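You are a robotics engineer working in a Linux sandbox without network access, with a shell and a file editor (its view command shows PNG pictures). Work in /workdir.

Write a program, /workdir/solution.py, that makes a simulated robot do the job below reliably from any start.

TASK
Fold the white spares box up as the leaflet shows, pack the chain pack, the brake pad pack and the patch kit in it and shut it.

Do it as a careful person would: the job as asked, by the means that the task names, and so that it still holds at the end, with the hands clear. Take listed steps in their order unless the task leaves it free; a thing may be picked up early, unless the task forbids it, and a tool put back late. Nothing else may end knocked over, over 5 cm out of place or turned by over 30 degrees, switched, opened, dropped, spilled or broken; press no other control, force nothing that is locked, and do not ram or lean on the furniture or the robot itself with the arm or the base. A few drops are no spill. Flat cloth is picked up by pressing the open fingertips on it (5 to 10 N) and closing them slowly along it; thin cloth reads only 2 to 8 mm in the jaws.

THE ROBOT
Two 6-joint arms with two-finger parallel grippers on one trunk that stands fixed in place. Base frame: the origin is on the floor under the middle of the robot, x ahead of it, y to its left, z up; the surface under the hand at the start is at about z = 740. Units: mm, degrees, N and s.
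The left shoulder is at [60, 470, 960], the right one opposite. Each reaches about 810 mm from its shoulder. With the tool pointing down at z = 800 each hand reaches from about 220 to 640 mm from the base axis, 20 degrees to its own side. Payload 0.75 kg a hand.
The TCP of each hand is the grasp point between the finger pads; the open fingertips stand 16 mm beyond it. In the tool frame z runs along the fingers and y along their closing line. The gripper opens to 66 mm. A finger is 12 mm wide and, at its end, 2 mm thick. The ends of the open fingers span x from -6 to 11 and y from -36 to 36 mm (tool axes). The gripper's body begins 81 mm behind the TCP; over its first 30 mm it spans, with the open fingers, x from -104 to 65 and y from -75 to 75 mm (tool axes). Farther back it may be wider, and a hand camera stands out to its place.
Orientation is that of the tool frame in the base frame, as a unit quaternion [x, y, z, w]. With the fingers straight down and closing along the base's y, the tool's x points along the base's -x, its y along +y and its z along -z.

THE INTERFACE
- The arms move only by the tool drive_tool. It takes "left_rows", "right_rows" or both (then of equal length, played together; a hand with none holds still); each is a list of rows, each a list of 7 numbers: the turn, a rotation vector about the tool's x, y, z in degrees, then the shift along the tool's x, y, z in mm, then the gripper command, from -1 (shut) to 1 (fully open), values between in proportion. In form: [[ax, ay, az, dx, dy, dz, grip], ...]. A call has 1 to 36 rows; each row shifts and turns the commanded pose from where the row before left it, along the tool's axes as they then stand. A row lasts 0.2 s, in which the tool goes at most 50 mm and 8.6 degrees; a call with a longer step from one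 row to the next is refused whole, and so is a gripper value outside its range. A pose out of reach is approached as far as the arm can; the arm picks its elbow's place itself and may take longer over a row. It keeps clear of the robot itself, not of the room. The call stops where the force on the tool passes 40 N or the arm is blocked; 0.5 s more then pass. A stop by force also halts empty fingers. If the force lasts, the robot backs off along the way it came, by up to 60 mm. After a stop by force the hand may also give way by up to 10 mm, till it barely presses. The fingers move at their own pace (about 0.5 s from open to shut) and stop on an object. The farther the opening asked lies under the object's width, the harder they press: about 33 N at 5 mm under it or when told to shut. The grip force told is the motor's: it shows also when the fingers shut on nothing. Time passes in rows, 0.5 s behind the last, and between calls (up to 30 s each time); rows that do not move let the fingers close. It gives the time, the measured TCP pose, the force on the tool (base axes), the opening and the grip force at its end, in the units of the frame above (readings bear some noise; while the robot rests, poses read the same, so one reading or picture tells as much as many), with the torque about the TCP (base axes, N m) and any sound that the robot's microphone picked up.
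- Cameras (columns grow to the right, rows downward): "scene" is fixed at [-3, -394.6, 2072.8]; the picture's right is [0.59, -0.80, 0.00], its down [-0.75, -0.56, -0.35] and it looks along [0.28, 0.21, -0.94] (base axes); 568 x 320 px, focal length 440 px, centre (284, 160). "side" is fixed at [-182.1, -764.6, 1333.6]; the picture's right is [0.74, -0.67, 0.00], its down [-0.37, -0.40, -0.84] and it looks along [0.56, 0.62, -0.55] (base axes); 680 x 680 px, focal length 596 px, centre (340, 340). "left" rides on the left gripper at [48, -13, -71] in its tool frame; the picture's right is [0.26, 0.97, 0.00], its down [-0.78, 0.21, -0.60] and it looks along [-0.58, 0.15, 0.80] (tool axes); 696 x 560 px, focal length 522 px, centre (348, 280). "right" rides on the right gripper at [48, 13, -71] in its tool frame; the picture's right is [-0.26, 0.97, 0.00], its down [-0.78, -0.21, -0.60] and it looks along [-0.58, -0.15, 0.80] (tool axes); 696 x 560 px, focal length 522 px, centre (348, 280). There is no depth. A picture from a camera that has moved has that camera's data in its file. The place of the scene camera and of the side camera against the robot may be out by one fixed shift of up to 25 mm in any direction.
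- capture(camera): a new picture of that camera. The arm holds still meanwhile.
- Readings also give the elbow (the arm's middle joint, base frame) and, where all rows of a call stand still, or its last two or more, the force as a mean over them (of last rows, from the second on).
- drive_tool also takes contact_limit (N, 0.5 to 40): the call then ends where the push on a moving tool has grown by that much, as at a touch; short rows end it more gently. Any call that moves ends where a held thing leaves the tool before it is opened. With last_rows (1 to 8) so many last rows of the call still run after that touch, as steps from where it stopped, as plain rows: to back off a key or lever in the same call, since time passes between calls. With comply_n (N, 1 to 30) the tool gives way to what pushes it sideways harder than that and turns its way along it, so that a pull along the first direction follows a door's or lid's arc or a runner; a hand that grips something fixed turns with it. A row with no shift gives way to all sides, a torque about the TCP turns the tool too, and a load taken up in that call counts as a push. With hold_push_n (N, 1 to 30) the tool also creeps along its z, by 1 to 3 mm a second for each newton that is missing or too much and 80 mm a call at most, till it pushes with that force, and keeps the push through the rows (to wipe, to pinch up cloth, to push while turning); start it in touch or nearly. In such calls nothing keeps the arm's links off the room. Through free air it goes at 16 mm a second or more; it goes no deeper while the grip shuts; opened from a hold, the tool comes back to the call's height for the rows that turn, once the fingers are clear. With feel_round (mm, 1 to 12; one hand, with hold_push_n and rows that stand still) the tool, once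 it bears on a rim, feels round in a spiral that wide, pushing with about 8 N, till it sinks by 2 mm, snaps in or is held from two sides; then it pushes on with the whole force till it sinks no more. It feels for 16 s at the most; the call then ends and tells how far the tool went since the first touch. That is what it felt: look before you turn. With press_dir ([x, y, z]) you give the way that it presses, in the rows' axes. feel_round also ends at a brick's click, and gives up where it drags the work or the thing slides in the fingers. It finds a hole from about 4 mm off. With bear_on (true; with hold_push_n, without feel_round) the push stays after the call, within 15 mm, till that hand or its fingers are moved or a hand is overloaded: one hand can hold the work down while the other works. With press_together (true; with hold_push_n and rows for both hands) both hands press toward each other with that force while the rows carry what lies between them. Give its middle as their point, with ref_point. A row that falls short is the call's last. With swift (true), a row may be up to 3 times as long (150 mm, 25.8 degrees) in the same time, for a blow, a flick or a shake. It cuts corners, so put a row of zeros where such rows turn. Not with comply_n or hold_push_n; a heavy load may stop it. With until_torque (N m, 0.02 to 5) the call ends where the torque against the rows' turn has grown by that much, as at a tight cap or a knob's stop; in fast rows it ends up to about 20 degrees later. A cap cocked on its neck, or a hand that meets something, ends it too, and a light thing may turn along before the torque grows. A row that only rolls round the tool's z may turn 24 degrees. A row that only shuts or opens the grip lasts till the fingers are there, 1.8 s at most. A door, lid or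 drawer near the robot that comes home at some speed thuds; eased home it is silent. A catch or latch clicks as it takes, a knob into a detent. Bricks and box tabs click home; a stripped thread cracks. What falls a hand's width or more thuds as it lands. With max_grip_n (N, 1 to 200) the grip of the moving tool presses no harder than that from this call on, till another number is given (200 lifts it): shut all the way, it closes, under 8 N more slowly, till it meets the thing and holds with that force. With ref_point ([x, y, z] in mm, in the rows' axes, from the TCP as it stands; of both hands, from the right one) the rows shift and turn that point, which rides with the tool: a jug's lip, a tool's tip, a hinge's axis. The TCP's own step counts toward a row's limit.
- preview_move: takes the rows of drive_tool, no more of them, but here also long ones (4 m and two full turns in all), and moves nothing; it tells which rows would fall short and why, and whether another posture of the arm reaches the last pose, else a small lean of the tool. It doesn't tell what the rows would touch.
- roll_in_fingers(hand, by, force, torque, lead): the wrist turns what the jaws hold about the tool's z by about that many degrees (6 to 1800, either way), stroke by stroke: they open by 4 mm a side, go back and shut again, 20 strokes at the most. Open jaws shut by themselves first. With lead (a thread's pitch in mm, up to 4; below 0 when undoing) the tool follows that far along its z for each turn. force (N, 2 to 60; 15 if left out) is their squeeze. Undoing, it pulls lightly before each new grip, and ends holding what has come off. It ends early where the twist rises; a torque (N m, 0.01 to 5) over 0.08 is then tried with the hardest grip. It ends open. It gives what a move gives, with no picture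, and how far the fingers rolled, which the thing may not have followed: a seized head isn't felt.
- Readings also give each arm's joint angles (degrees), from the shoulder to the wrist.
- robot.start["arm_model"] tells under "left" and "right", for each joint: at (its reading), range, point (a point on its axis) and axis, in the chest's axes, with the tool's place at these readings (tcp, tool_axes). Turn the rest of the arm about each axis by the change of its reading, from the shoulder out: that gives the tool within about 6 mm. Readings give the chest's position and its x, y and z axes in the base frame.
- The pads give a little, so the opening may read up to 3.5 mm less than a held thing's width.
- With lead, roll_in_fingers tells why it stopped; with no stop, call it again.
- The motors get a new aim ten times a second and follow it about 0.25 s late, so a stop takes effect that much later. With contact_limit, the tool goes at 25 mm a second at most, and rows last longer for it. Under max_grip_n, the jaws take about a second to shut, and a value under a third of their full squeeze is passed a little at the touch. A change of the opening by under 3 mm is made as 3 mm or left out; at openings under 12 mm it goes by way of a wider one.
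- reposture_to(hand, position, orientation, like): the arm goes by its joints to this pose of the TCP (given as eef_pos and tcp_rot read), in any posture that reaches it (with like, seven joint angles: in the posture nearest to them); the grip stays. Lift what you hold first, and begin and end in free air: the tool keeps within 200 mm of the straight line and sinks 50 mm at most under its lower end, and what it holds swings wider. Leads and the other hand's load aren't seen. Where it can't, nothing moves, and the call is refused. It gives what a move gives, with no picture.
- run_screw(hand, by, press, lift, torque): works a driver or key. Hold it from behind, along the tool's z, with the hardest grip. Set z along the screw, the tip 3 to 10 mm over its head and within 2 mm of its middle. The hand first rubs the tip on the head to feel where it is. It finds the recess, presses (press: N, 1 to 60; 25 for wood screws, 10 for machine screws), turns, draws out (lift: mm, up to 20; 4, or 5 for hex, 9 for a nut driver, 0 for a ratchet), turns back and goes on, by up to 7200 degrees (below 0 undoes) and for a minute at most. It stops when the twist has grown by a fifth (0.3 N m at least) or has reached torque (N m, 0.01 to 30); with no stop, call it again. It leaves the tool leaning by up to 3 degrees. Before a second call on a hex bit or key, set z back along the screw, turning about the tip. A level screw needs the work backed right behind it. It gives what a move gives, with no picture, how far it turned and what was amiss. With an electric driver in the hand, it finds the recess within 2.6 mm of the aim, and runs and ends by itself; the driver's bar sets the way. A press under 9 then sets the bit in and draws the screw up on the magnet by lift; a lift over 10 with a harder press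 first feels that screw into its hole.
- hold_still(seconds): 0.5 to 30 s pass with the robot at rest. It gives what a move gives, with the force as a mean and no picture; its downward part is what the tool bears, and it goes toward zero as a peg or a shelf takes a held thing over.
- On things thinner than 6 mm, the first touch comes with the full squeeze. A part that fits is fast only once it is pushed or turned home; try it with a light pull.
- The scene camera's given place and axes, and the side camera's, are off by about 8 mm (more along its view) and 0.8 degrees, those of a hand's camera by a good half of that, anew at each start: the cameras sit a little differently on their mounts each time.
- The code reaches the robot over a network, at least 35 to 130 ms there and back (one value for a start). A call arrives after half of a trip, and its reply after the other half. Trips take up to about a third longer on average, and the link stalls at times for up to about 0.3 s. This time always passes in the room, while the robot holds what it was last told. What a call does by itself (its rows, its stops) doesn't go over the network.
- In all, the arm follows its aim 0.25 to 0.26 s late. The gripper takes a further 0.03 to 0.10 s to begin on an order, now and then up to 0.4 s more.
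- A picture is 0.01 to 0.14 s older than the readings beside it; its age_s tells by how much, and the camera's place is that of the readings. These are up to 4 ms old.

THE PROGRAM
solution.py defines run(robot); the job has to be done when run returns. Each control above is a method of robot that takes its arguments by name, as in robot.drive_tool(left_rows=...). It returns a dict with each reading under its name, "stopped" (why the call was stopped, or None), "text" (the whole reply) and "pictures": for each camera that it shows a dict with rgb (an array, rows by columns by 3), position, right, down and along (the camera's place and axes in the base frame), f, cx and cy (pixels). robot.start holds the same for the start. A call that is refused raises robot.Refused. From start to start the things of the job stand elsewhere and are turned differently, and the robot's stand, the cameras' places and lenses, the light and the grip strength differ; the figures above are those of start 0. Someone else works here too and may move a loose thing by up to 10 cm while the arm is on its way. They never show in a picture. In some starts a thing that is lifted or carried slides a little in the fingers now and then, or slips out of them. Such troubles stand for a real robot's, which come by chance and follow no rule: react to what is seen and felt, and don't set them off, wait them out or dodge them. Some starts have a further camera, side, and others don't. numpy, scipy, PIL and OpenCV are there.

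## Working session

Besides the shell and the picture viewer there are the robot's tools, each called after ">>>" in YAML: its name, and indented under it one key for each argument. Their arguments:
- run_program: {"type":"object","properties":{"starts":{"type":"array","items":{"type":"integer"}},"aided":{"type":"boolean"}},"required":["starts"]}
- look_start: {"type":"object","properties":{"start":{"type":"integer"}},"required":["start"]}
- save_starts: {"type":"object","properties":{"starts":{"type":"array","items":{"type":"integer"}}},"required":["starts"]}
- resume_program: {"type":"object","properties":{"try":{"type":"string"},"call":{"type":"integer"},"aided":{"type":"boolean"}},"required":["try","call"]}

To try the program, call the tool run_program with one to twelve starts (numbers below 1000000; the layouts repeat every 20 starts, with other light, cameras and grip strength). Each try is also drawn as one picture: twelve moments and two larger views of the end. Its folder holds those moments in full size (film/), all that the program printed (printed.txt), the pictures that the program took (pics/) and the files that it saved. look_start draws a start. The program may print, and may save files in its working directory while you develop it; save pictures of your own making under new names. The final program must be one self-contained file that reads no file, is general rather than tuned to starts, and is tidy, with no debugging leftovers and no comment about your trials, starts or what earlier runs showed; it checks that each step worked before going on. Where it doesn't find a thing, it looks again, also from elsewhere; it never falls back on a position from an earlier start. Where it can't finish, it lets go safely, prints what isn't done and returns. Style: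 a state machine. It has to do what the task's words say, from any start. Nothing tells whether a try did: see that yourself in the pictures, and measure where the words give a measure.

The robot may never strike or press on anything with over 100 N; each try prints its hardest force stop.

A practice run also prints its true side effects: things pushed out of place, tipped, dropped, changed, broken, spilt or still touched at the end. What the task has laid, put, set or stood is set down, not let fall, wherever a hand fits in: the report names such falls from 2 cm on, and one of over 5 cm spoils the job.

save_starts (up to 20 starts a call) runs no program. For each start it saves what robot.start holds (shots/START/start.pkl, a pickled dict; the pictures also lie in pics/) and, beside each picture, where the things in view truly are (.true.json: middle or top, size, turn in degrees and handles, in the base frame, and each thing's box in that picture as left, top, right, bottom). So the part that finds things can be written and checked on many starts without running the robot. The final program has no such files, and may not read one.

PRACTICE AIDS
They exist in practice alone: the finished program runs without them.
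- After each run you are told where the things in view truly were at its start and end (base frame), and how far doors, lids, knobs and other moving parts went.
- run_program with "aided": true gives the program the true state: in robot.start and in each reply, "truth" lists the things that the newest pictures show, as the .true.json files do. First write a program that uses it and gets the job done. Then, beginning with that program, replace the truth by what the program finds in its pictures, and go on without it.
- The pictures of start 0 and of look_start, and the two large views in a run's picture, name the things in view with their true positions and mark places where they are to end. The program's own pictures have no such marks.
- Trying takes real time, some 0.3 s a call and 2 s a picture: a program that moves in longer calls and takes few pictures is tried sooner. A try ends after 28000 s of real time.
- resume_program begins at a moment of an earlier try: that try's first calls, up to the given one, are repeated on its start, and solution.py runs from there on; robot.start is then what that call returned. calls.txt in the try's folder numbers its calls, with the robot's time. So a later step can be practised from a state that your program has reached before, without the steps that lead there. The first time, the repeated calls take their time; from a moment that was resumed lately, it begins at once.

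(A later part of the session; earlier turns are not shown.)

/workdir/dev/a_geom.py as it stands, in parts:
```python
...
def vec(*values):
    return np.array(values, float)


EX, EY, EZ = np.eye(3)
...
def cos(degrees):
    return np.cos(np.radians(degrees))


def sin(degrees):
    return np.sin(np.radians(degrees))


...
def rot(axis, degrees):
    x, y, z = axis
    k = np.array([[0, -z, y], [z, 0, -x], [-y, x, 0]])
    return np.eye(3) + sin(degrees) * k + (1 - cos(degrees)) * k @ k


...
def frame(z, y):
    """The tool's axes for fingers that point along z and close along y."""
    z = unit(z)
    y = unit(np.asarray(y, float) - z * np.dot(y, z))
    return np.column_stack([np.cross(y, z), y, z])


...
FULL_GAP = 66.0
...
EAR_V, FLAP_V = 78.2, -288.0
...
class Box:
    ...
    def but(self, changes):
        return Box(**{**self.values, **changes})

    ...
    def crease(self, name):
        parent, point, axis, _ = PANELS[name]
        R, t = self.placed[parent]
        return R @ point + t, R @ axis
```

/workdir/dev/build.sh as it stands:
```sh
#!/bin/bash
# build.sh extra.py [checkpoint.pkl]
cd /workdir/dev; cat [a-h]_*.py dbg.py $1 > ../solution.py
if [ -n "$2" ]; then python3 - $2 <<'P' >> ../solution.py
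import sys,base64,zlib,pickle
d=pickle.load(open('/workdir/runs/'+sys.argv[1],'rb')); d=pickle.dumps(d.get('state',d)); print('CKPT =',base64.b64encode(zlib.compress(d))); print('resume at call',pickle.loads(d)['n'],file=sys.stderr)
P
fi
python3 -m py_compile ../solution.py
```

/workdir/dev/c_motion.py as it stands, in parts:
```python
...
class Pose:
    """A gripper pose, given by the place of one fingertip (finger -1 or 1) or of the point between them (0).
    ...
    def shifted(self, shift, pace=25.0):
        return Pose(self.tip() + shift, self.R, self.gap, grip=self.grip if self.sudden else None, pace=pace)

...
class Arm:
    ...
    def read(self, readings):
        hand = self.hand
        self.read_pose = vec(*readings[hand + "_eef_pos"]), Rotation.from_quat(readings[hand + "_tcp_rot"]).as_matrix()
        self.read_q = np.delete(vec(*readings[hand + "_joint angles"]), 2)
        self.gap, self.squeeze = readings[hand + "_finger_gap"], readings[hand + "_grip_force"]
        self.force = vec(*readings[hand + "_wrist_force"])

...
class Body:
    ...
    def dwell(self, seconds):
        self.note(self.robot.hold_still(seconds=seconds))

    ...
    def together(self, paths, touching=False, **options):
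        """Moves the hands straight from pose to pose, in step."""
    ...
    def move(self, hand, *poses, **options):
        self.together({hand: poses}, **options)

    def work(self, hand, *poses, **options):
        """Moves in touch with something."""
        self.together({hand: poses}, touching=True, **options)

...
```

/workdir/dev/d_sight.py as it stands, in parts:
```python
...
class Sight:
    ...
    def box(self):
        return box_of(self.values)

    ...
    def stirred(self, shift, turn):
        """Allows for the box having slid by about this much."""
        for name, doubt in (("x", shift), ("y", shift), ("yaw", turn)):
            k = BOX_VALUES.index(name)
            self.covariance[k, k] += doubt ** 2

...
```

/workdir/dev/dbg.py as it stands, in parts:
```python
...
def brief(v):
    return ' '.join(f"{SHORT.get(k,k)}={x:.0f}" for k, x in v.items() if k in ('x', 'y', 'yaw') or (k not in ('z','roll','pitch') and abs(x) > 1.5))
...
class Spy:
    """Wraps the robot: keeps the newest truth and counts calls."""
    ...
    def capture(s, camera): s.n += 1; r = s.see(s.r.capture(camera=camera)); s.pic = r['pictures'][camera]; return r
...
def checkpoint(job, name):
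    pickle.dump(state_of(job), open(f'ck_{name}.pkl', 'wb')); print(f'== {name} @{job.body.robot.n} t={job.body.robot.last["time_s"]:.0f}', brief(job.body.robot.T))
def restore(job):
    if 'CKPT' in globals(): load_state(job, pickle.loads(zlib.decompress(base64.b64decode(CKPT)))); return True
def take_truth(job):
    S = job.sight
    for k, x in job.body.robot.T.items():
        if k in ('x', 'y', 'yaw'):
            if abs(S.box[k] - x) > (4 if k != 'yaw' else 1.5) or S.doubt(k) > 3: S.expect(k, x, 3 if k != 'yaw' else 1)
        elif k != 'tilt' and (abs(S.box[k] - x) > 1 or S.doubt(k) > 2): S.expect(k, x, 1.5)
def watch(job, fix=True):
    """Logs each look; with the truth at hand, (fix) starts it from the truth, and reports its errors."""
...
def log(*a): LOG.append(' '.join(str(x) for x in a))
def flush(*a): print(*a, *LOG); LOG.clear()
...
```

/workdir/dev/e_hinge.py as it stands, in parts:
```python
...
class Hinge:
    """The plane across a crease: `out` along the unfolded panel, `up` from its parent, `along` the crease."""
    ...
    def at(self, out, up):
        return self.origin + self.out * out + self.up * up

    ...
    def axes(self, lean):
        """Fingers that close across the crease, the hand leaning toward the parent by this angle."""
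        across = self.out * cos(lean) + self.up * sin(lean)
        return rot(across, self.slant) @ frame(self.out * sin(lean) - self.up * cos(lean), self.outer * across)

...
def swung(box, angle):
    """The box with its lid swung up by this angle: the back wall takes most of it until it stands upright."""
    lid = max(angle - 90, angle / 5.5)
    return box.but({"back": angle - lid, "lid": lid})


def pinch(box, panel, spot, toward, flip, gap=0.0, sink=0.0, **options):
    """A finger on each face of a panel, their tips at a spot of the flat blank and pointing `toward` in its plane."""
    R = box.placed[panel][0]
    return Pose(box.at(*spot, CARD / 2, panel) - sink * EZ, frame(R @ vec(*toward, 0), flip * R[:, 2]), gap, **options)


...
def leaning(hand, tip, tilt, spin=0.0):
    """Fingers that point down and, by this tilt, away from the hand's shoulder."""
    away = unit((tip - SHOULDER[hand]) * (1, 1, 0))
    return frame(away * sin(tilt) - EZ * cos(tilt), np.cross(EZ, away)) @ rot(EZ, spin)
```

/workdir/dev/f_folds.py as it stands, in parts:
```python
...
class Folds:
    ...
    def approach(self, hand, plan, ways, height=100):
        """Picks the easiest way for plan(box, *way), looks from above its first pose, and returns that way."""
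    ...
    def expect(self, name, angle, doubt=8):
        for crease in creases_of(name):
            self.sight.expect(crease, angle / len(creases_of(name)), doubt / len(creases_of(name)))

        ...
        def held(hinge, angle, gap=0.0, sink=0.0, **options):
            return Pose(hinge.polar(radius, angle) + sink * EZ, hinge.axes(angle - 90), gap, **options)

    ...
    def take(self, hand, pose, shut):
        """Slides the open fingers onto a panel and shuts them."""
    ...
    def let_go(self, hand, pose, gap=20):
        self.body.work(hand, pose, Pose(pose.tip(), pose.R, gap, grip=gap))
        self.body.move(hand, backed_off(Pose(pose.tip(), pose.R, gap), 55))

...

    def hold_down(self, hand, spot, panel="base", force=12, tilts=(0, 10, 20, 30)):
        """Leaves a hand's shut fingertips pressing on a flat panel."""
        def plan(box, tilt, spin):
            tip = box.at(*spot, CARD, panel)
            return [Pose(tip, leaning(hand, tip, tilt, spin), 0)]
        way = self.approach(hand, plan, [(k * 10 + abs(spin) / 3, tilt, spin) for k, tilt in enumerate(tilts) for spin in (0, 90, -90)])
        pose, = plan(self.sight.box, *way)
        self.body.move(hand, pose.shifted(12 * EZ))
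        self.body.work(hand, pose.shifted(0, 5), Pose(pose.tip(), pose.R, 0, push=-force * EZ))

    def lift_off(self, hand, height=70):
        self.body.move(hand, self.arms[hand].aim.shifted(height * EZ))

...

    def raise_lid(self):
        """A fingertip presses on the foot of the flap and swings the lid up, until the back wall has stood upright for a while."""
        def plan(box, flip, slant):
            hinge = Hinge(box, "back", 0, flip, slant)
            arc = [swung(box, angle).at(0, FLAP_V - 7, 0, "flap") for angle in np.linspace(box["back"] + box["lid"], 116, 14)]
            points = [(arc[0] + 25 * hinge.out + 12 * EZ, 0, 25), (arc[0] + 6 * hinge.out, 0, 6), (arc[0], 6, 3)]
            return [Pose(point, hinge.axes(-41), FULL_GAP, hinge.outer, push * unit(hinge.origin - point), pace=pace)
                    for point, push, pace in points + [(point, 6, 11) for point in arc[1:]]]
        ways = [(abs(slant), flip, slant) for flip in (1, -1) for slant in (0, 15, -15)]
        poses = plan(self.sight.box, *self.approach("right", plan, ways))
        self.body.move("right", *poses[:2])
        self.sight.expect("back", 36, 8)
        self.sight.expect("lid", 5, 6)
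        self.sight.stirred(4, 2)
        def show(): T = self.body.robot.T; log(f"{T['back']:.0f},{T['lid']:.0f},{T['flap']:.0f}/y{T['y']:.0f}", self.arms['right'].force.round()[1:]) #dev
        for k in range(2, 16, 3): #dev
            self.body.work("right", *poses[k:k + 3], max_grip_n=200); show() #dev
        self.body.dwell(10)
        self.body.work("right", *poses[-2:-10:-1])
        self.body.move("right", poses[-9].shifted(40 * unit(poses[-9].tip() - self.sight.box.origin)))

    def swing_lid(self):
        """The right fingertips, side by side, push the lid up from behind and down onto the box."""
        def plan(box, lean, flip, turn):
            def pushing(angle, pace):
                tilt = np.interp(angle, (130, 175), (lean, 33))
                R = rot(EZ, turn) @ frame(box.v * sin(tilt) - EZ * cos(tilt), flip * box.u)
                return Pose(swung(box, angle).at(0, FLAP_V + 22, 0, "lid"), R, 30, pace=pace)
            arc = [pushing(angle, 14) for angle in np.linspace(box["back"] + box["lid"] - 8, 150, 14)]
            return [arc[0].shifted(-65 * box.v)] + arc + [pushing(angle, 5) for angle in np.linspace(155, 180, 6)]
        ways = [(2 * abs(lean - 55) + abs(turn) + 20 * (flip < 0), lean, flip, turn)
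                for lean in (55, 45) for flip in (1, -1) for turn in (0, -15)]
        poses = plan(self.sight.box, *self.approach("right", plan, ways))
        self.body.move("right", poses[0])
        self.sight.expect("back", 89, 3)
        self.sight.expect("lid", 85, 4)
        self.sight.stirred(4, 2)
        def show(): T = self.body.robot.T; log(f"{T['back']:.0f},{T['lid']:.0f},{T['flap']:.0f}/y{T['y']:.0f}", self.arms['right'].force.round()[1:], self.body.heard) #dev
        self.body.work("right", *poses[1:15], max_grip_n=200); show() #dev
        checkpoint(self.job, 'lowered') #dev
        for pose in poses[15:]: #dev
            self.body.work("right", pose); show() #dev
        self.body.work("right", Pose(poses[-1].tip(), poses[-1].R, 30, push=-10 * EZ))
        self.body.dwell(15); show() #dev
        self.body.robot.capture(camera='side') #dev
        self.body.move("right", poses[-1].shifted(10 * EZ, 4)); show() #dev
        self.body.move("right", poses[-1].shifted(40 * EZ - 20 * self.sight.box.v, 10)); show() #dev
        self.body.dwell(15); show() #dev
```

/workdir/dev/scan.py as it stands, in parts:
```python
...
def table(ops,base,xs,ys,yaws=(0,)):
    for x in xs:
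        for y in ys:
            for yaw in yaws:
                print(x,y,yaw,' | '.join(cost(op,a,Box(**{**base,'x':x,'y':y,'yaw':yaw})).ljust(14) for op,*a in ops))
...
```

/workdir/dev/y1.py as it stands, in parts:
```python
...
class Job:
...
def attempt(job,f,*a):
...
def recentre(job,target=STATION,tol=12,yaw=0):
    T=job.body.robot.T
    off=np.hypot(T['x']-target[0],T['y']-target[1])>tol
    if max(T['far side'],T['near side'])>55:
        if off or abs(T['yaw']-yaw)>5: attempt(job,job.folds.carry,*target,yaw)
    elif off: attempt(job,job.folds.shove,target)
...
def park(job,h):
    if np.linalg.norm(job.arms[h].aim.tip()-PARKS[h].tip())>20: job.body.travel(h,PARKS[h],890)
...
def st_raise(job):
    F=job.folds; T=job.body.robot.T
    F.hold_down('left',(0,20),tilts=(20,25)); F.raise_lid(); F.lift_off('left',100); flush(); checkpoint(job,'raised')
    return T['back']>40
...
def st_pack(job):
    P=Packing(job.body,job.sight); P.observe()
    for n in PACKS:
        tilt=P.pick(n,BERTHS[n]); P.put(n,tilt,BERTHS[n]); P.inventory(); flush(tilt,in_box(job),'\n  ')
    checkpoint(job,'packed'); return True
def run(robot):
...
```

```bash
cd /workdir/runs/061_start0; tail -18 calls.txt | cut -c1-200; ls pics | tail -8; ls film; python3 -c "
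from PIL import Image
im=Image.open('film.png'); print(im.size)"
```

```text
357 937.9 s drive_tool
358 939.9 s drive_tool
359 943.7 s drive_tool
360 943.7 s capture
361 945.1 s drive_tool
362 946.7 s drive_tool
363 949.8 s drive_tool
364 949.8 s capture
365 952.2 s drive_tool
366 954.4 s drive_tool
367 956.8 s drive_tool
368 959.1 s drive_tool
369 961.5 s drive_tool
370 963.3 s drive_tool
371 973.8 s hold_still
372 979.4 s drive_tool
373 980.4 s drive_tool
374 981.8 s drive_tool
404_scene.json
404_scene.png
406_right.json
406_right.png
413_left.json
413_left.png
417_right.json
417_right.png
00_911s.png
01_911s.png
02_917s.png
03_917s.png
04_917s.png
05_917s.png
06_974s.png
07_974s.png
08_974s.png
09_974s.png
10_982s.png
11_982s.png
(1280, 1000)
```

```bash
cd /workdir/runs/061_start0; python3 -c "
from PIL import Image
a=Image.open('pics/417_right.png').convert('RGB'); b=Image.open('pics/413_left.png').convert('RGB'); c=Image.open('film/06_974s.png').convert('RGB'); print(c.size)
W=Image.new('RGB',(1400,420)); W.paste(a.resize((522,420)),(0,0)); W.paste(b.resize((400,322)),(522,0)); W.paste(c.resize((470,int(470*c.height/c.width))),(925,0)); W.save('/tmp/a.png')"; cd /workdir/dev; cat replay.py
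```

```text
(640, 400)
"""replay.py out.png run/look_NNN.pkl ... : refits logged looks offline and draws them"""
import sys,glob,types
src=''.join(open(f).read() for f in sorted(glob.glob('/workdir/dev/[a-h]_*.py'))+['/workdir/dev/dbg.py']); exec(compile(src,'sol','exec'))
def load(path):
    d=pickle.load(open(path if path.startswith('/') else '/workdir/runs/'+path,'rb')); st=d['state']
    pic=dict(d['pic']); pic['rgb']=cv2.imdecode(pic['rgb'],1)
    robot=types.SimpleNamespace(T={},capture=lambda camera:{'pictures':{camera:pic}})
    body=types.SimpleNamespace(robot=robot,arms={})
    for h in HANDS:
        a=Arm.__new__(Arm); a.aim=Pose.__new__(Pose); body.arms[h]=a
    S=Sight.__new__(Sight); S.body=body
    job=types.SimpleNamespace(body=body,sight=S); load_state(job,st)
    return S,d
def errors(box,T): return ' '.join(f'{SHORT.get(k,k)}{box[k]-x:+.1f}' for k,x in T.items() if k!='tilt' and abs(box[k]-x)>(0.9 if k in('x','y') else .4 if k=='yaw' else 1.5))
if __name__=='__main__':
    ims=[]
    for p in sys.argv[2:]:
        S,d=load(p); keep=[]; F=S.fit
        def fit(camera,view,*a,**k):
            f=F(camera,view,*a,**k); keep.append((view,f)); return f
        S.fit=fit; before=errors(S.box,d['T']); ok=S.look(d['camera'],*d['args'][0],**d['args'][1]); view,f=keep[-1]
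        if ok: view,f=[k for k in keep if k[1] is ok][0]
        print(p,'ok' if ok else 'NO',f.count,round(f.share,2),round(f.surprise),'| before',before,'| after',errors(f.box,d['T']))
        ims.append(cv2.resize(overlay(view,f),(696,560)) if view.rgb.shape[0]>400 else cv2.resize(overlay(view,f),(696,560),interpolation=cv2.INTER_NEAREST))
    while len(ims)%2: ims.append(ims[0]*0)
    Image.fromarray(np.vstack([np.hstack(ims[i:i+2]) for i in range(0,len(ims),2)])).save(sys.argv[1])
```

View /tmp/a.png

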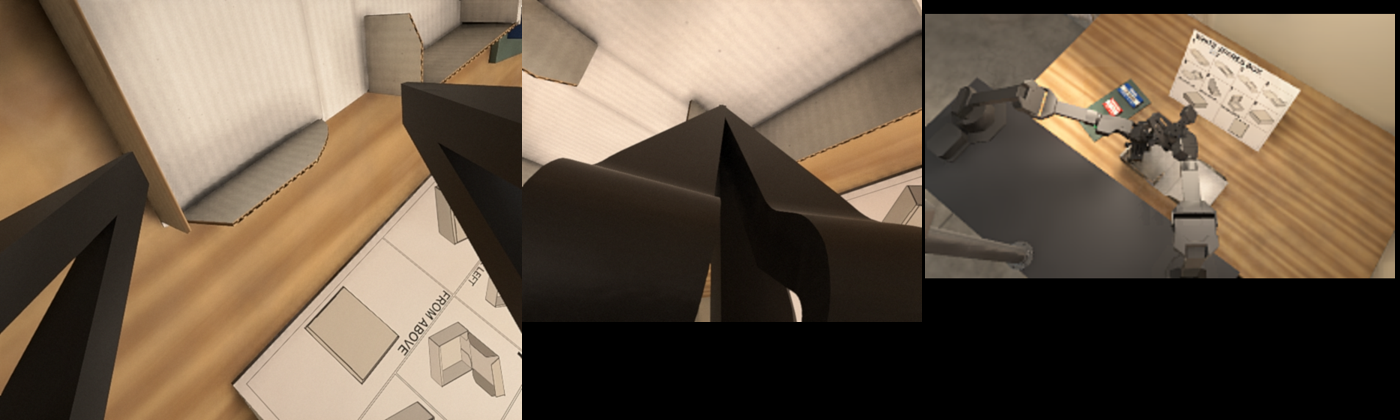

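```bash
cd /workdir/dev; python3 - <<'E'
s=open('f_folds.py').read()
a=s.index('    def raise_lid(self):'); b=s.index('    def swing_lid(self):')
new='''    def lift_lid(self):
        """Takes the flap by its faces and lifts the lid off the bench, far enough for it to stay clear."""
        def plan(box, flip, slant):
            def hold(angle, **options):
                return pinch(swung(box, angle).but({"flap": box["flap"] - angle / 3}), "flap", (0, FLAP_V - 24),
                             (sin(slant), cos(slant)), flip, **options)
            first = box["back"] + box["lid"]
            return [hold(first, gap=32)] + [hold(angle, grip=0, pace=14) for angle in np.linspace(first, 66, 12)]
        ways = [(2 * abs(slant), flip, slant) for flip in (1, -1) for slant in (0, 15, -15)]
        beside, *held = plan(self.sight.box, *self.approach("right", plan, ways))
        self.sight.stirred(4, 2)
        self.take("right", beside, held[0])
        self.sight.expect("back", 19, 6)
        self.sight.expect("lid", 3, 4)
        self.body.work("right", *held[1:])
        self.body.dwell(10)
        log(brief(self.body.robot.T)) #dev
        self.body.work("right", *held[-2:4:-1])
        self.let_go("right", held[4], 30)

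    def raise_lid(self):
        """A finger goes under the lid and swings it up, until the back wall has stood upright for a while."""
        def plan(box, flip, slant):
            hinge = Hinge(box, "back", 0, flip, slant)
            arc = [swung(box, angle).at(0, FLAP_V + 18, 0, "lid") for angle in np.linspace(box["back"] + box["lid"] - 9, 113, 14)]
            points = [(arc[0] + 45 * hinge.out, 25)] + [(point, 11) for point in arc]
            return [Pose(point, hinge.axes(-41), FULL_GAP, hinge.outer, pace=pace) for point, pace in points]
        ways = [(abs(slant), flip, slant) for flip in (1, -1) for slant in (0, 15, -15)]
        poses = plan(self.sight.box, *self.approach("right", plan, ways))
        self.body.move("right", poses[0])
        self.sight.expect("back", 36, 8)
        self.sight.expect("lid", 5, 6)
        self.sight.stirred(4, 2)
        def show(): T = self.body.robot.T; log(f"{T['back']:.0f},{T['lid']:.0f},{T['flap']:.0f}/y{T['y']:.0f}", self.arms['right'].force.round()[1:]) #dev
        for k in range(1, 15, 3): #dev
            self.body.work("right", *poses[k:k + 3], max_grip_n=200); show() #dev
        self.body.dwell(10)
        self.body.work("right", *poses[-2:-11:-1])
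        self.body.move("right", poses[-10].shifted(-50 * self.sight.box.v))

'''
open('f_folds.py','w').write(s[:a]+new+s[b:])
s=open('y0.py').read()
s=s.replace("F.raise_lid(); F.lift_off('left',100)","F.lift_lid(); F.raise_lid(); F.lift_off('left',100)")
open('y0.py','w').write(s)
E
cat y0.py > y1.py; cat >> y1.py <<'E'
def run(robot):
    job=Job(Spy(robot)); watch(job); r=job.body.robot; F=job.folds; body=job.body
    restore(job); T=r.T; r.capture(camera='scene'); take_truth(job)
    try:
        if st_raise(job) or T['back']>25:
            st_pack(job); park(job,'left'); F.swing_lid()
    finally: flush()
E
python3 - <<'E'
exec(open('scan.py').read())
base={'far side':90,'near side':90,'back':18,'lid':3,'flap':88}
table([('raise_lid',)],base,(330,352),(-121,),(-3,))
base={'far side':90,'near side':90,'flap':88}
table([('lift_lid',)],base,(330,352),(-121,),(-3,))
E
./build.sh y1.py 061_start0/ck_flaps.pkl
```

```text
330 -121 -3 52 -1 0       
352 -121 -3 49 -1 0       
330 -121 -3 57 1 0        
352 -121 -3 56 1 0        resume at call 358
```

>>> resume_program:
  try: "061_start0"
  call: 358
  aided: true

```text
start 0: the program ran to its end; ended at 1155 s after 97 calls; force stops 0; side effects: spares box lid is still touched; picture: runs/062_start0/film.png
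truly, at the start (base frame, mm): white spares box middle [374.0, -262.0, 741.0], turned -176.0 degrees; chain pack middle [496.0, 101.0, 759.0], turned -104.0 degrees; white spares box inside top [374.0, -264.0, 743.0], turned -176.0 degrees; brake pad pack middle [411.0, 125.0, 758.0], turned -108.0 degrees; patch kit middle [329.0, 148.0, 758.0], turned -111.0 degrees; spares board middle [411.0, 125.0, 744.0], turned -106.0 degrees; white spares box front wall middle [367.0, -154.0, 741.0], turned to -0.0 degrees (shut 90.0, open 0.0); white spares box left side middle [497.0, -254.0, 741.0], turned to 0.0 degrees (shut 90.0, open 0.0); white spares box back wall middle [381.0, -370.0, 741.0], turned to -0.0 degrees (shut 90.0, open 0.0); white spares box right side middle [251.0, -271.0, 741.0], turned to 0.0 degrees (shut 90.0, open 0.0); white spares box wall top middle [365.0, -124.0, 741.0], turned to -0.0 degrees (shut 90.0, open 0.0); white spares box inner wall middle [363.0, -95.0, 741.0], turned to -0.0 degrees (shut 90.0, open 0.0); white spares box left front ear middle [489.0, -146.0, 741.0], turned to -0.0 degrees (shut 90.0, open 0.0); white spares box left back ear middle [504.0, -361.0, 741.0], turned to 0.0 degrees (shut 90.0, open 0.0); white spares box right front ear middle [244.0, -163.0, 741.0], turned to -0.0 degrees (shut 90.0, open 0.0); white spares box right back ear middle [259.0, -378.0, 741.0], turned to 0.0 degrees (shut 90.0, open 0.0)
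truly, at the end (base frame, mm): white spares box middle [356.0, -118.0, 741.0], turned 178.0 degrees; chain pack middle [409.0, -122.0, 753.0], turned -92.0 degrees; white spares box inside top [356.0, -120.0, 743.0], turned 178.0 degrees; brake pad pack middle [349.0, -112.0, 752.0], turned -91.0 degrees; patch kit middle [295.0, -109.0, 752.0], turned -91.0 degrees; white spares box lid middle [355.0, -132.0, 822.0], turned to 73.2 degrees (shut 90.0, open 0.0); white spares box lid flap middle [359.0, -39.0, 847.0], turned to 27.5 degrees (shut 90.0, open 0.0); white spares box wall top middle [359.0, -40.0, 795.0], turned to 87.3 degrees (shut 90.0, open 0.0); white spares box inner wall middle [359.0, -44.0, 769.0], turned to 91.9 degrees (shut 90.0, open 0.0); white spares box right lid wing middle [266.0, -119.0, 804.0], turned to 94.7 degrees (shut 90.0, open 0.0); white spares box front wall middle [359.0, -37.0, 768.0], turned to 89.5 degrees (shut 90.0, open 0.0); white spares box left side middle [453.0, -122.0, 768.0], turned to 89.7 degrees (shut 90.0, open 0.0); white spares box right side middle [259.0, -115.0, 768.0], turned to 89.6 degrees (shut 90.0, open 0.0); white spares box back wall middle [353.0, -202.0, 768.0], turned to 85.6 degrees (shut 90.0, open 0.0); white spares box left back ear middle [420.0, -199.0, 768.0], turned to 90.2 degrees (shut 90.0, open 0.0); white spares box right back ear middle [286.0, -194.0, 768.0], turned to 89.9 degrees (shut 90.0, open 0.0)
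truly, parts that move: white spares box front wall turns from 90 (shut) to 0 (open) degrees: -0 at the start, -0 to 89.5 on the way, 89.5 at the end; white spares box left side turns from 90 (shut) to 0 (open) degrees: 0 at the start, 0 to 89.8 on the way, 89.7 at the end; white spares box back wall turns from 90 (shut) to 0 (open) degrees: -0 at the start, -0.1 to 90.6 on the way, 85.6 at the end; white spares box right side turns from 90 (shut) to 0 (open) degrees: 0 at the start, 0 to 89.7 on the way, 89.6 at the end; white spares box wall top turns from 90 (shut) to 0 (open) degrees: -0 at the start, -0 to 87.3 on the way, 87.3 at the end; white spares box inner wall turns from 90 (shut) to 0 (open) degrees: -0 at the start, -0 to 95.1 on the way, 91.9 at the end; white spares box left front ear turns from 90 (shut) to 0 (open) degrees: -0 at the start, -0 to 89.6 on the way, 89.6 at the end; white spares box left back ear turns from 90 (shut) to 0 (open) degrees: 0 at the start, 0 to 93.9 on the way, 90.2 at the end
[4 20 0 ] <361l NOFIT > [55 1 0 ] g1.8 x=355 y=-122 yaw=-2 front=90 FS=90 back=56 NS=90 rim=84 inner=95 FFE=90 FBE=94 NFE=90 NBE=87 lid=10 FW=93 NW=95 flap=66 [48 -1 0 ] 24,0,80/y-122 [-0. -3.] 24,5,80/y-122 [-1. -3.] 64,8,80/y-122 [-2. -2.] 86,9,80/y-122 [-3. -0.] 90,17,80/y-122 [-15.   6.]
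== raised @384 t=1008 x=355 y=-118 yaw=-2 front=90 FS=90 back=36 NS=90 rim=84 inner=95 FFE=90 FBE=94 NFE=90 NBE=90 lid=4 FW=93 NW=95 flap=70
28 chain[53. -2. 13.]-0/0 patch[-35. 265.  18.]-19/0 brake[ 48. 245.  18.]-16/0 
   chain 0.96 [-2.   0.7  0. ] -0 chain 1.12 [-1.4  1.3  0. ] -0 g51.8 err [-2.7  0.7 19.9] err [-0.5  0.5 -0. ] g51.4 chain 0.70 [-2.2  0.7  0. ] -0
22 chain[53. -2. 13.]-0/0 patch[-59.   5.  12.]-1/0 brake[ 48. 245.  18.]-16/0 
   patch 1.15 [-1.7 -0.6  0. ] 0 patch 1.15 [-1.3  0.   0. ] 0 g35.3 err [-1.2 -0.  20.2] err [ 1.3 -0.6  0.6] g35.3 chain 0.65 [-2.9  0.6  0. ] -1 patch 1.00 [-1.7  0.4  0. ] 0
22 chain[53. -1. 13.]0/0 patch[-61.   6.  12.]1/0 brake[-7.  5. 12.]1/0 
   brake 1.17 [-1.  -0.3  0. ] 1 brake 1.23 [-1.6 -0.3  0. ] 0 g47.2 err [-0.1 -0.1 22.9] err [ 1.4 -0.6  0.7] g46.9 chain 0.71 [-0.9 -0.6  0. ] 1 patch 1.03 [0.3 0.  0. ] -1 brake 1.14 [-0.7  0.   0. ] 0
== packed @437 t=1088 x=356 y=-119 yaw=-2 front=90 FS=90 back=35 NS=90 rim=84 inner=95 FFE=90 FBE=94 NFE=90 NBE=90 lid=4 FW=93 NW=95 flap=72
== lowered @443 t=1113 x=356 y=-119 yaw=-2 front=90 FS=90 back=90 NS=90 rim=84 inner=95 FFE=90 FBE=94 NFE=90 NBE=90 lid=58 FW=93 NW=95 flap=72
[72 55 1 0 ] <441r NOFIT > 90,58,72/y-119 [-4.  2.]  90,63,72/y-119 [-3.  2.]  90,68,72/y-118 [-4.  2.]  90,73,72/y-118 [-4.  3.]  90,78,72/y-118 [-4.  2.]  90,82,60/y-118 [-4.  4.]  91,86,37/y-118 [-6.  8.]  89,89,4/y-118 [-0. 10.]  88,87,27/y-118 [ 2. -2.]  86,74,28/y-118 [ 3. -2.]  86,73,28/y-118 [ 2. -1.]
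```

```bash
cd /workdir/dev
python3 - <<'E'
s=open('f_folds.py').read()
a=s.index('    def lift_lid(self):')
new='''    def lift_lid(self):
        """Takes the flap by its faces and lifts the lid off the bench, far enough for it to stay clear."""
        def plan(box, flip, slant):
            def hold(angle, **options):
                return pinch(swung(box, angle), "flap", (0, FLAP_V - 24), (sin(slant), cos(slant)), flip, **options)
            first = box["back"] + box["lid"]
            return [hold(first, gap=32)] + [hold(angle, grip=0, pace=14) for angle in np.linspace(first, 62, 12)]
        ways = [(2 * abs(slant), flip, slant) for flip in (1, -1) for slant in (0, 15, -15)]
        beside, *held = plan(self.sight.box, *self.approach("right", plan, ways))
        self.sight.stirred(4, 2)
        self.take("right", beside, held[0])
        self.sight.expect("back", 21, 6)
        self.sight.expect("lid", 1, 3)
        self.body.work("right", *held[1:])
        self.body.dwell(10)
        self.body.work("right", *held[-2:4:-1])
        self.let_go("right", held[4], 30)

    def raise_lid(self):
        """A finger goes under the lid and swings it up, until the back wall has stood upright for a while."""
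        def plan(box, flip, slant):
            hinge = Hinge(box, "back", 0, flip, slant)
            arc = [swung(box, angle).at(0, FLAP_V + 18, 0, "lid") for angle in np.linspace(box["back"] + box["lid"] - 9, 106, 14)]
            points = [(arc[0] + 45 * hinge.out, 25)] + [(point, 11) for point in arc]
            return [Pose(point, hinge.axes(-41), FULL_GAP, hinge.outer, pace=pace) for point, pace in points]
        ways = [(abs(slant), flip, slant) for flip in (1, -1) for slant in (0, 15, -15)]
        poses = plan(self.sight.box, *self.approach("right", plan, ways))
        log(brief(self.body.robot.T)) #dev
        self.body.move("right", poses[0])
        self.sight.expect("back", 36, 8)
        self.sight.expect("lid", 4, 4)
        self.sight.stirred(4, 2)
        self.body.work("right", *poses[1:], max_grip_n=200)
        self.body.dwell(10)
        T = self.body.robot.T; log(f"{T['back']:.0f},{T['lid']:.0f},{T['flap']:.0f}/y{T['y']:.0f}", self.arms['right'].force.round()[1:]) #dev
        self.body.work("right", *poses[-2:-11:-1])
        self.body.move("right", poses[-10].shifted(-50 * self.sight.box.v))

    def shut_lid(self):
        """The right fingertips push the lid up from behind and down onto the box, while the left ones guide its flap in."""
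        def on_lid(box, angle, lean, turn, **options):
            R = rot(EZ, turn) @ frame(box.v * sin(lean) - EZ * cos(lean), box.u)
            return Pose(swung(box, angle).at(0, FLAP_V + 38, 0, "lid"), R, 30, **options)

        def swing(box, *way):
            arc = [on_lid(box, angle, *way, pace=14) for angle in np.linspace(box["back"] + box["lid"] - 9, 156, 14)]
            return [arc[0].shifted(-75 * box.v)] + arc

        def on_flap(box, angle, flap, lean, push=0.0):
            return Pose(swung(box, angle).but({"flap": flap}).at(0, FLAP_V - 32, 0, "flap"),
                        frame(-box.v * sin(lean) - EZ * cos(lean), -box.u), 30, push=-push * box.v, pace=5)

        def guide(box, lean):
            arc = [on_flap(box, 156, flap, lean, 5 * t) for t in np.linspace(0, 1, 5) for flap in [box["flap"] + (109 - box["flap"]) * t]]
            return [arc[0].shifted(14 * box.v + 10 * EZ)] + arc
        def show(k): T = self.body.robot.T; log(f"\\n{k} {T['back']:.0f},{T['lid']:.0f},{T['flap']:.0f}/y{T['y']:.0f}", self.arms['left'].force.round()[1:], self.arms['right'].force.round()[1:], self.body.heard) #dev
        way = self.approach("right", swing, [(2 * abs(lean - 54) + abs(turn), lean, turn) for lean in (54, 48) for turn in (0, -15)])
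        poses = swing(self.sight.box, *way)
        self.body.move("right", poses[0])
        self.sight.expect("back", 89.5, 1)
        self.sight.expect("lid", 65, 3)
        self.sight.stirred(3, 1.5)
        self.body.work("right", *poses[1:], max_grip_n=200)
        show(1); checkpoint(self.job, 'lowered') #dev
        lean, = self.approach("left", guide, [(abs(lean - 32), lean) for lean in (32, 38)], 70)
        box = self.sight.box
        poses = guide(box, lean)
        self.body.move("left", poses[0])
        self.body.work("left", *poses[1:])
        show(2); self.body.robot.capture(camera='left') #dev
        self.body.together({"left": [on_flap(box, 164, 109, lean, 6), on_flap(box, 166, 111, lean, 8)],
                            "right": [on_lid(box, 165, *way, pace=4), on_lid(box, 171, *way, push=-6 * EZ, pace=4)]}, touching=True)
        show(3); self.body.robot.capture(camera='left') #dev
        self.body.move("left", self.arms["left"].aim.shifted(25 * box.v + 5 * EZ, 8), self.arms["left"].aim.shifted(45 * box.v + 70 * EZ))
        show(4) #dev
        self.body.work("right", on_lid(box, 180, *way, pace=5), on_lid(box, 180, *way, push=-10 * EZ))
        self.body.dwell(15)
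        show(5) #dev
        self.sight.expect("back", 87, 3)
        self.sight.expect("lid", 88, 5)
        self.sight.expect("flap", 90, 3)
        self.body.move("right", self.arms["right"].aim.shifted(8 * EZ, 4), self.arms["right"].aim.shifted(90 * EZ - 30 * box.v))
        show(6); self.body.dwell(25); self.body.robot.capture(camera='left'); show(7) #dev
'''
s=s[:a]+new
s=s.replace('''tilts=(0, 10, 20, 30)):''','''tilts=(0, 10, 20, 30), spins=(0, 90, -90)):''').replace("for spin in (0, 90, -90)])\n        pose, = plan","for spin in spins])\n        pose, = plan")
open('f_folds.py','w').write(s)
s=open('y0.py').read()
s=s.replace("tilts=(20,25)); F.lift_lid()","tilts=(20,25),spins=(180,)); F.lift_lid()")
open('y0.py','w').write(s)
E
cat y0.py > y1.py; cat >> y1.py <<'E'
def run(robot):
    job=Job(Spy(robot)); watch(job); r=job.body.robot; F=job.folds; body=job.body
    restore(job); T=r.T; r.capture(camera='scene'); take_truth(job)
    try:
        attempt(job,F.fold_over,'flap',119)
        recentre(job,vec(345,-125),10,-3); park(job,'right'); checkpoint(job,'flaps')
        if st_raise(job) or T['back']>25:
            st_pack(job); park(job,'left'); F.shut_lid()
    finally: flush()
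E
sed -i "s/P.inventory(); flush(tilt,in_box(job),'\\\\n  ')/LOG.clear()/; s/    checkpoint(job,'packed'); return True/    P.inventory(); flush(in_box(job)); checkpoint(job,'packed'); return True/" y0.py y1.py
python3 - <<'E'
exec(open('scan.py').read())
base={'far side':90,'near side':90,'back':35,'lid':4,'flap':70}
table([('shut_lid',)],base,(330,352),(-121,),(-3,))
base={'far side':90,'near side':90,'flap':70}
table([('lift_lid',),('hold_down','left',(0,20),'base',12,(20,25),(180,))],base,(330,352),(-121,),(-3,))
E
./build.sh y1.py 056_start0/ck_flaps.pkl
```

```text
330 -121 -3 52 54 0       
352 -121 -3 48 54 0       
330 -121 -3 93 1 0         | -             
352 -121 -3 88 1 0         | -             resume at call 350
```

```bash
cd /workdir/dev; sed -i 's/spins=(180,)/spins=(145,-145)/' y0.py y1.py; python3 - <<'E'
exec(open('scan.py').read())
base={'far side':90,'near side':90,'flap':70}
table([('hold_down','left',(0,20),'base',12,(20,25),(s,)) for s in (145,-145)],base,(330,352),(-121,),(-3,))
print(leaning('left',vec(352,-100,743),20,145).round(2),leaning('left',vec(352,-100,743),20,-145).round(2))
E
./build.sh y1.py 056_start0/ck_flaps.pkl
```

```text
330 -121 -3 52 20 145      | 52 20 -145    
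352 -121 -3 52 20 145      | 52 20 -145    
[[ 0.9 -0.5  0.2]
 [-0.4 -0.8 -0.3]
 [ 0.3  0.2 -0.9]] [[-0.2 -1.   0.2]
 [-0.9  0.1 -0.3]
 [ 0.3 -0.2 -0.9]]resume at call 350
```

>>> resume_program:
  try: "056_start0"
  call: 350
  aided: true

```text
start 0: the program ran to its end; ended at 1169 s after 97 calls; force stops 0; side effects: none; picture: runs/063_start0/film.png
truly, at the start (base frame, mm): white spares box middle [374.0, -262.0, 741.0], turned -176.0 degrees; chain pack middle [496.0, 101.0, 759.0], turned -104.0 degrees; white spares box inside top [374.0, -264.0, 743.0], turned -176.0 degrees; brake pad pack middle [411.0, 125.0, 758.0], turned -108.0 degrees; patch kit middle [329.0, 148.0, 758.0], turned -111.0 degrees; spares board middle [411.0, 125.0, 744.0], turned -106.0 degrees; white spares box front wall middle [367.0, -154.0, 741.0], turned to -0.0 degrees (shut 90.0, open 0.0); white spares box left side middle [497.0, -254.0, 741.0], turned to 0.0 degrees (shut 90.0, open 0.0); white spares box back wall middle [381.0, -370.0, 741.0], turned to -0.0 degrees (shut 90.0, open 0.0); white spares box right side middle [251.0, -271.0, 741.0], turned to 0.0 degrees (shut 90.0, open 0.0); white spares box wall top middle [365.0, -124.0, 741.0], turned to -0.0 degrees (shut 90.0, open 0.0); white spares box inner wall middle [363.0, -95.0, 741.0], turned to -0.0 degrees (shut 90.0, open 0.0); white spares box left front ear middle [489.0, -146.0, 741.0], turned to -0.0 degrees (shut 90.0, open 0.0); white spares box left back ear middle [504.0, -361.0, 741.0], turned to 0.0 degrees (shut 90.0, open 0.0); white spares box right front ear middle [244.0, -163.0, 741.0], turned to -0.0 degrees (shut 90.0, open 0.0); white spares box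 right back ear middle [259.0, -378.0, 741.0], turned to 0.0 degrees (shut 90.0, open 0.0)
truly, at the end (base frame, mm): white spares box middle [352.0, -135.0, 741.0], turned 179.0 degrees; chain pack middle [408.0, -137.0, 753.0], turned -90.0 degrees; white spares box inside top [352.0, -137.0, 743.0], turned 179.0 degrees; brake pad pack middle [345.0, -124.0, 752.0], turned -92.0 degrees; patch kit middle [292.0, -124.0, 752.0], turned -90.0 degrees; white spares box lid middle [352.0, -142.0, 791.0], turned to 94.7 degrees (shut 90.0, open 0.0); white spares box wall top middle [353.0, -57.0, 795.0], turned to 84.2 degrees (shut 90.0, open 0.0); white spares box front wall middle [353.0, -53.0, 768.0], turned to 89.5 degrees (shut 90.0, open 0.0); white spares box inner wall middle [353.0, -60.0, 769.0], turned to 95.0 degrees (shut 90.0, open 0.0); white spares box lid flap middle [353.0, -65.0, 766.0], turned to 85.1 degrees (shut 90.0, open 0.0); white spares box back wall middle [350.0, -218.0, 768.0], turned to 87.8 degrees (shut 90.0, open 0.0); white spares box left lid wing middle [443.0, -141.0, 771.0], turned to 92.6 degrees (shut 90.0, open 0.0); white spares box right lid wing middle [261.0, -138.0, 771.0], turned to 93.9 degrees (shut 90.0, open 0.0); white spares box left side middle [448.0, -137.0, 768.0], turned to 89.7 degrees (shut 90.0, open 0.0); white spares box right side middle [255.0, -133.0, 768.0], turned to 89.7 degrees (shut 90.0, open 0.0); white spares box left back ear middle [418.0, -215.0, 768.0], turned to 89.5 degrees (shut 90.0, open 0.0)
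truly, parts that move: white spares box front wall turns from 90 (shut) to 0 (open) degrees: -0 at the start, -0 to 89.5 on the way, 89.5 at the end; white spares box left side turns from 90 (shut) to 0 (open) degrees: 0 at the start, 0 to 89.8 on the way, 89.7 at the end; white spares box back wall turns from 90 (shut) to 0 (open) degrees: -0 at the start, -0.1 to 90.5 on the way, 87.8 at the end; white spares box right side turns from 90 (shut) to 0 (open) degrees: 0 at the start, 0 to 89.7 on the way, 89.7 at the end; white spares box wall top turns from 90 (shut) to 0 (open) degrees: -0 at the start, -0 to 84.2 on the way, 84.2 at the end; white spares box inner wall turns from 90 (shut) to 0 (open) degrees: -0 at the start, -0 to 95.1 on the way, 95 at the end; white spares box left front ear turns from 90 (shut) to 0 (open) degrees: -0 at the start, -0 to 89.6 on the way, 89.6 at the end; white spares box left back ear turns from 90 (shut) to 0 (open) degrees: 0 at the start, 0 to 93.9 on the way, 89.5 at the end
fold_ flap -> 67.6 [41 0 -1 0 ] a33 pk119 115/g30/N0/A-30/F22
== flaps @358 t=940 x=354 y=-121 yaw=-3 front=90 FS=90 NS=90 rim=84 inner=95 FFE=90 FBE=94 NFE=90 NBE=87 FW=93 NW=95 flap=68
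[52 20 145 ] <361l NOFIT > [89 1 0 ] g1.8 [47 -1 0 ] x=355 y=-121 yaw=-2 front=90 FS=90 back=22 NS=90 rim=84 inner=95 FFE=90 FBE=94 NFE=90 NBE=87 FW=93 NW=95 flap=67 90,14,67/y-121 [-2.  0.]
== raised @381 t=1013 x=354 y=-118 yaw=-2 front=90 FS=90 back=38 NS=90 rim=84 inner=95 FFE=90 FBE=94 NFE=90 NBE=90 FW=93 NW=95 flap=62
chain[56. -5. 13.]-0/0 patch[-59.   6.  12.]1/0 brake[-7.  7. 12.]-1/0 chain 0.69 [-0.7  0.7  0. ] 2 patch 0.99 [-0.4  0.6  0. ] -0 brake 1.15 [-0.7  1.   0. ] 1
== packed @428 t=1087 x=353 y=-118 yaw=-2 front=90 FS=90 back=38 NS=90 rim=84 inner=95 FFE=90 FBE=94 NFE=90 NBE=90 FW=93 NW=95 flap=62
== lowered @434 t=1111 x=353 y=-118 yaw=-2 front=90 FS=90 back=90 NS=90 rim=84 inner=95 FFE=90 FBE=94 NFE=90 NBE=90 lid=65 FW=93 NW=95 flap=62
[48 54 0 ] <432r NOFIT > 
1 90,65,62/y-118 [-2. -0.] [-4.  3.]  [9 32 ] 
2 86,73,96/y-127 [9. 2.] [-3.  2.]  
3 87,89,90/y-135 [6. 2.] [-2.  3.]  
4 87,89,90/y-135 [-6. -2.] [-2.  2.]  
5 88,95,85/y-135 [-2. -2.] [-1.  9.]  
6 88,95,85/y-135 [-1. -1.] [ 3. -2.]  
7 88,95,85/y-135 [-0. -0.] [ 0. -1.]
```

View /workdir/runs/063_start0/film.png

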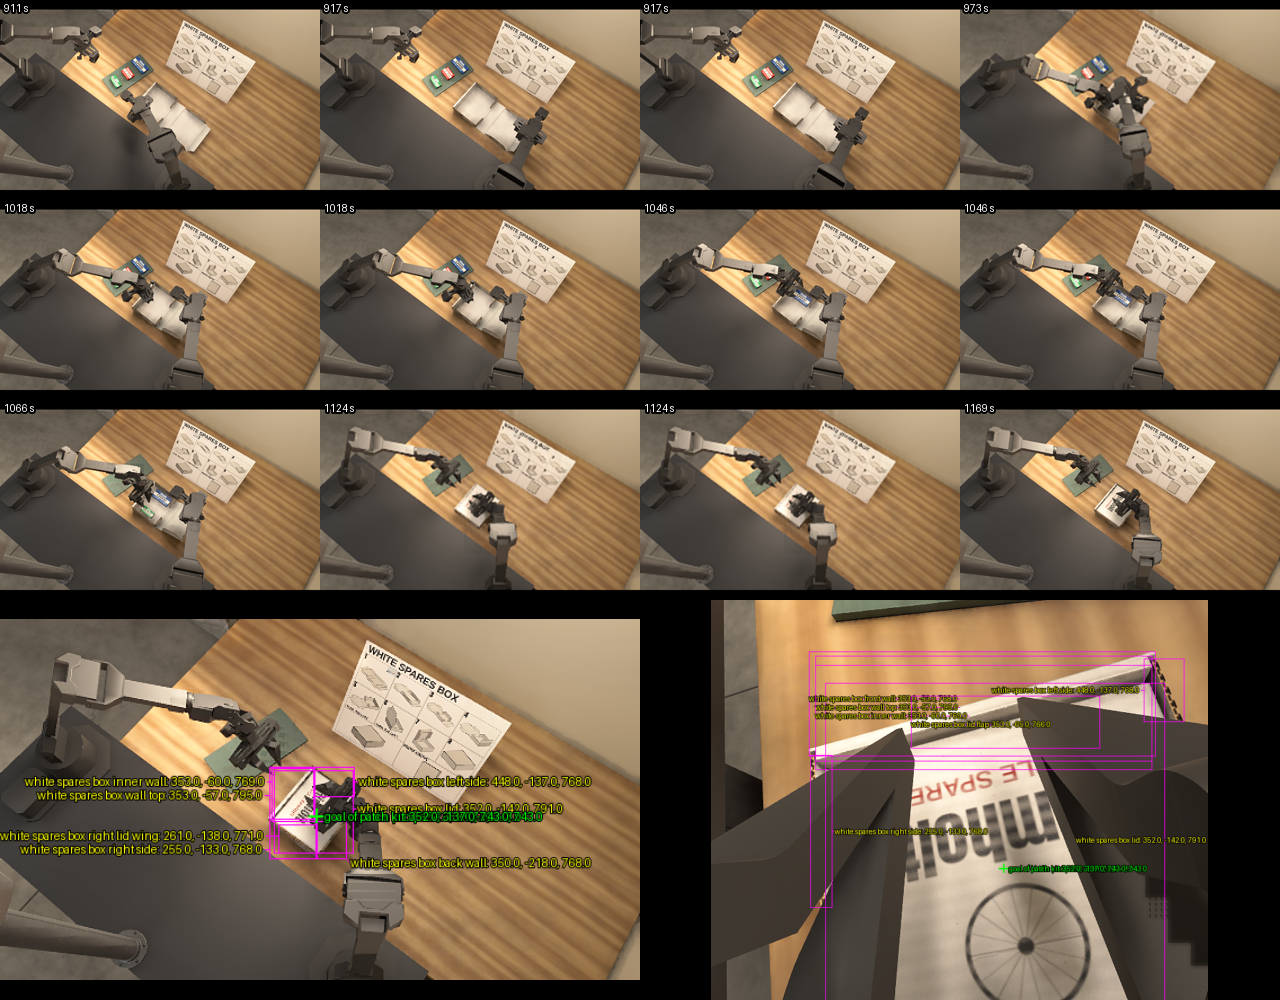

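```bash
cd /workdir/dev
for d in ../runs/*; do n=$(ls $d/look_*.pkl 2>/dev/null | wc -l); [ $n -gt 0 ] && echo -n "$(basename $d):$n "; done; echo; du -sh ../runs; df -h /workdir | tail -1
```

```text
026_start0:9 026_start3:10 027_start3:12 028_start3:2 029_start3:10 030_start3:2 031_start3:17 032_start0:24 033_start0:13 034_start0:5 035_start0:5 036_start0:1 037_start0:2 038_start0:4 039_start0:17 040_start0:19 041_start0:6 042_start0:1 043_start0:1 044_start0:1 045_start0:1 046_start0:4 047_start0:7 048_start0:1 049_start0:1 050_start0:16 051_start0:19 052_start0:3 053_start0:15 054_start0:5 055_start0:1 056_start0:30 057_start0:2 058_start0:3 059_start0:8 060_start0:1 061_start0:3 062_start0:10 063_start0:10 
938M	../runs
/dev/vda        252G  2.5G   79G   3% /
```

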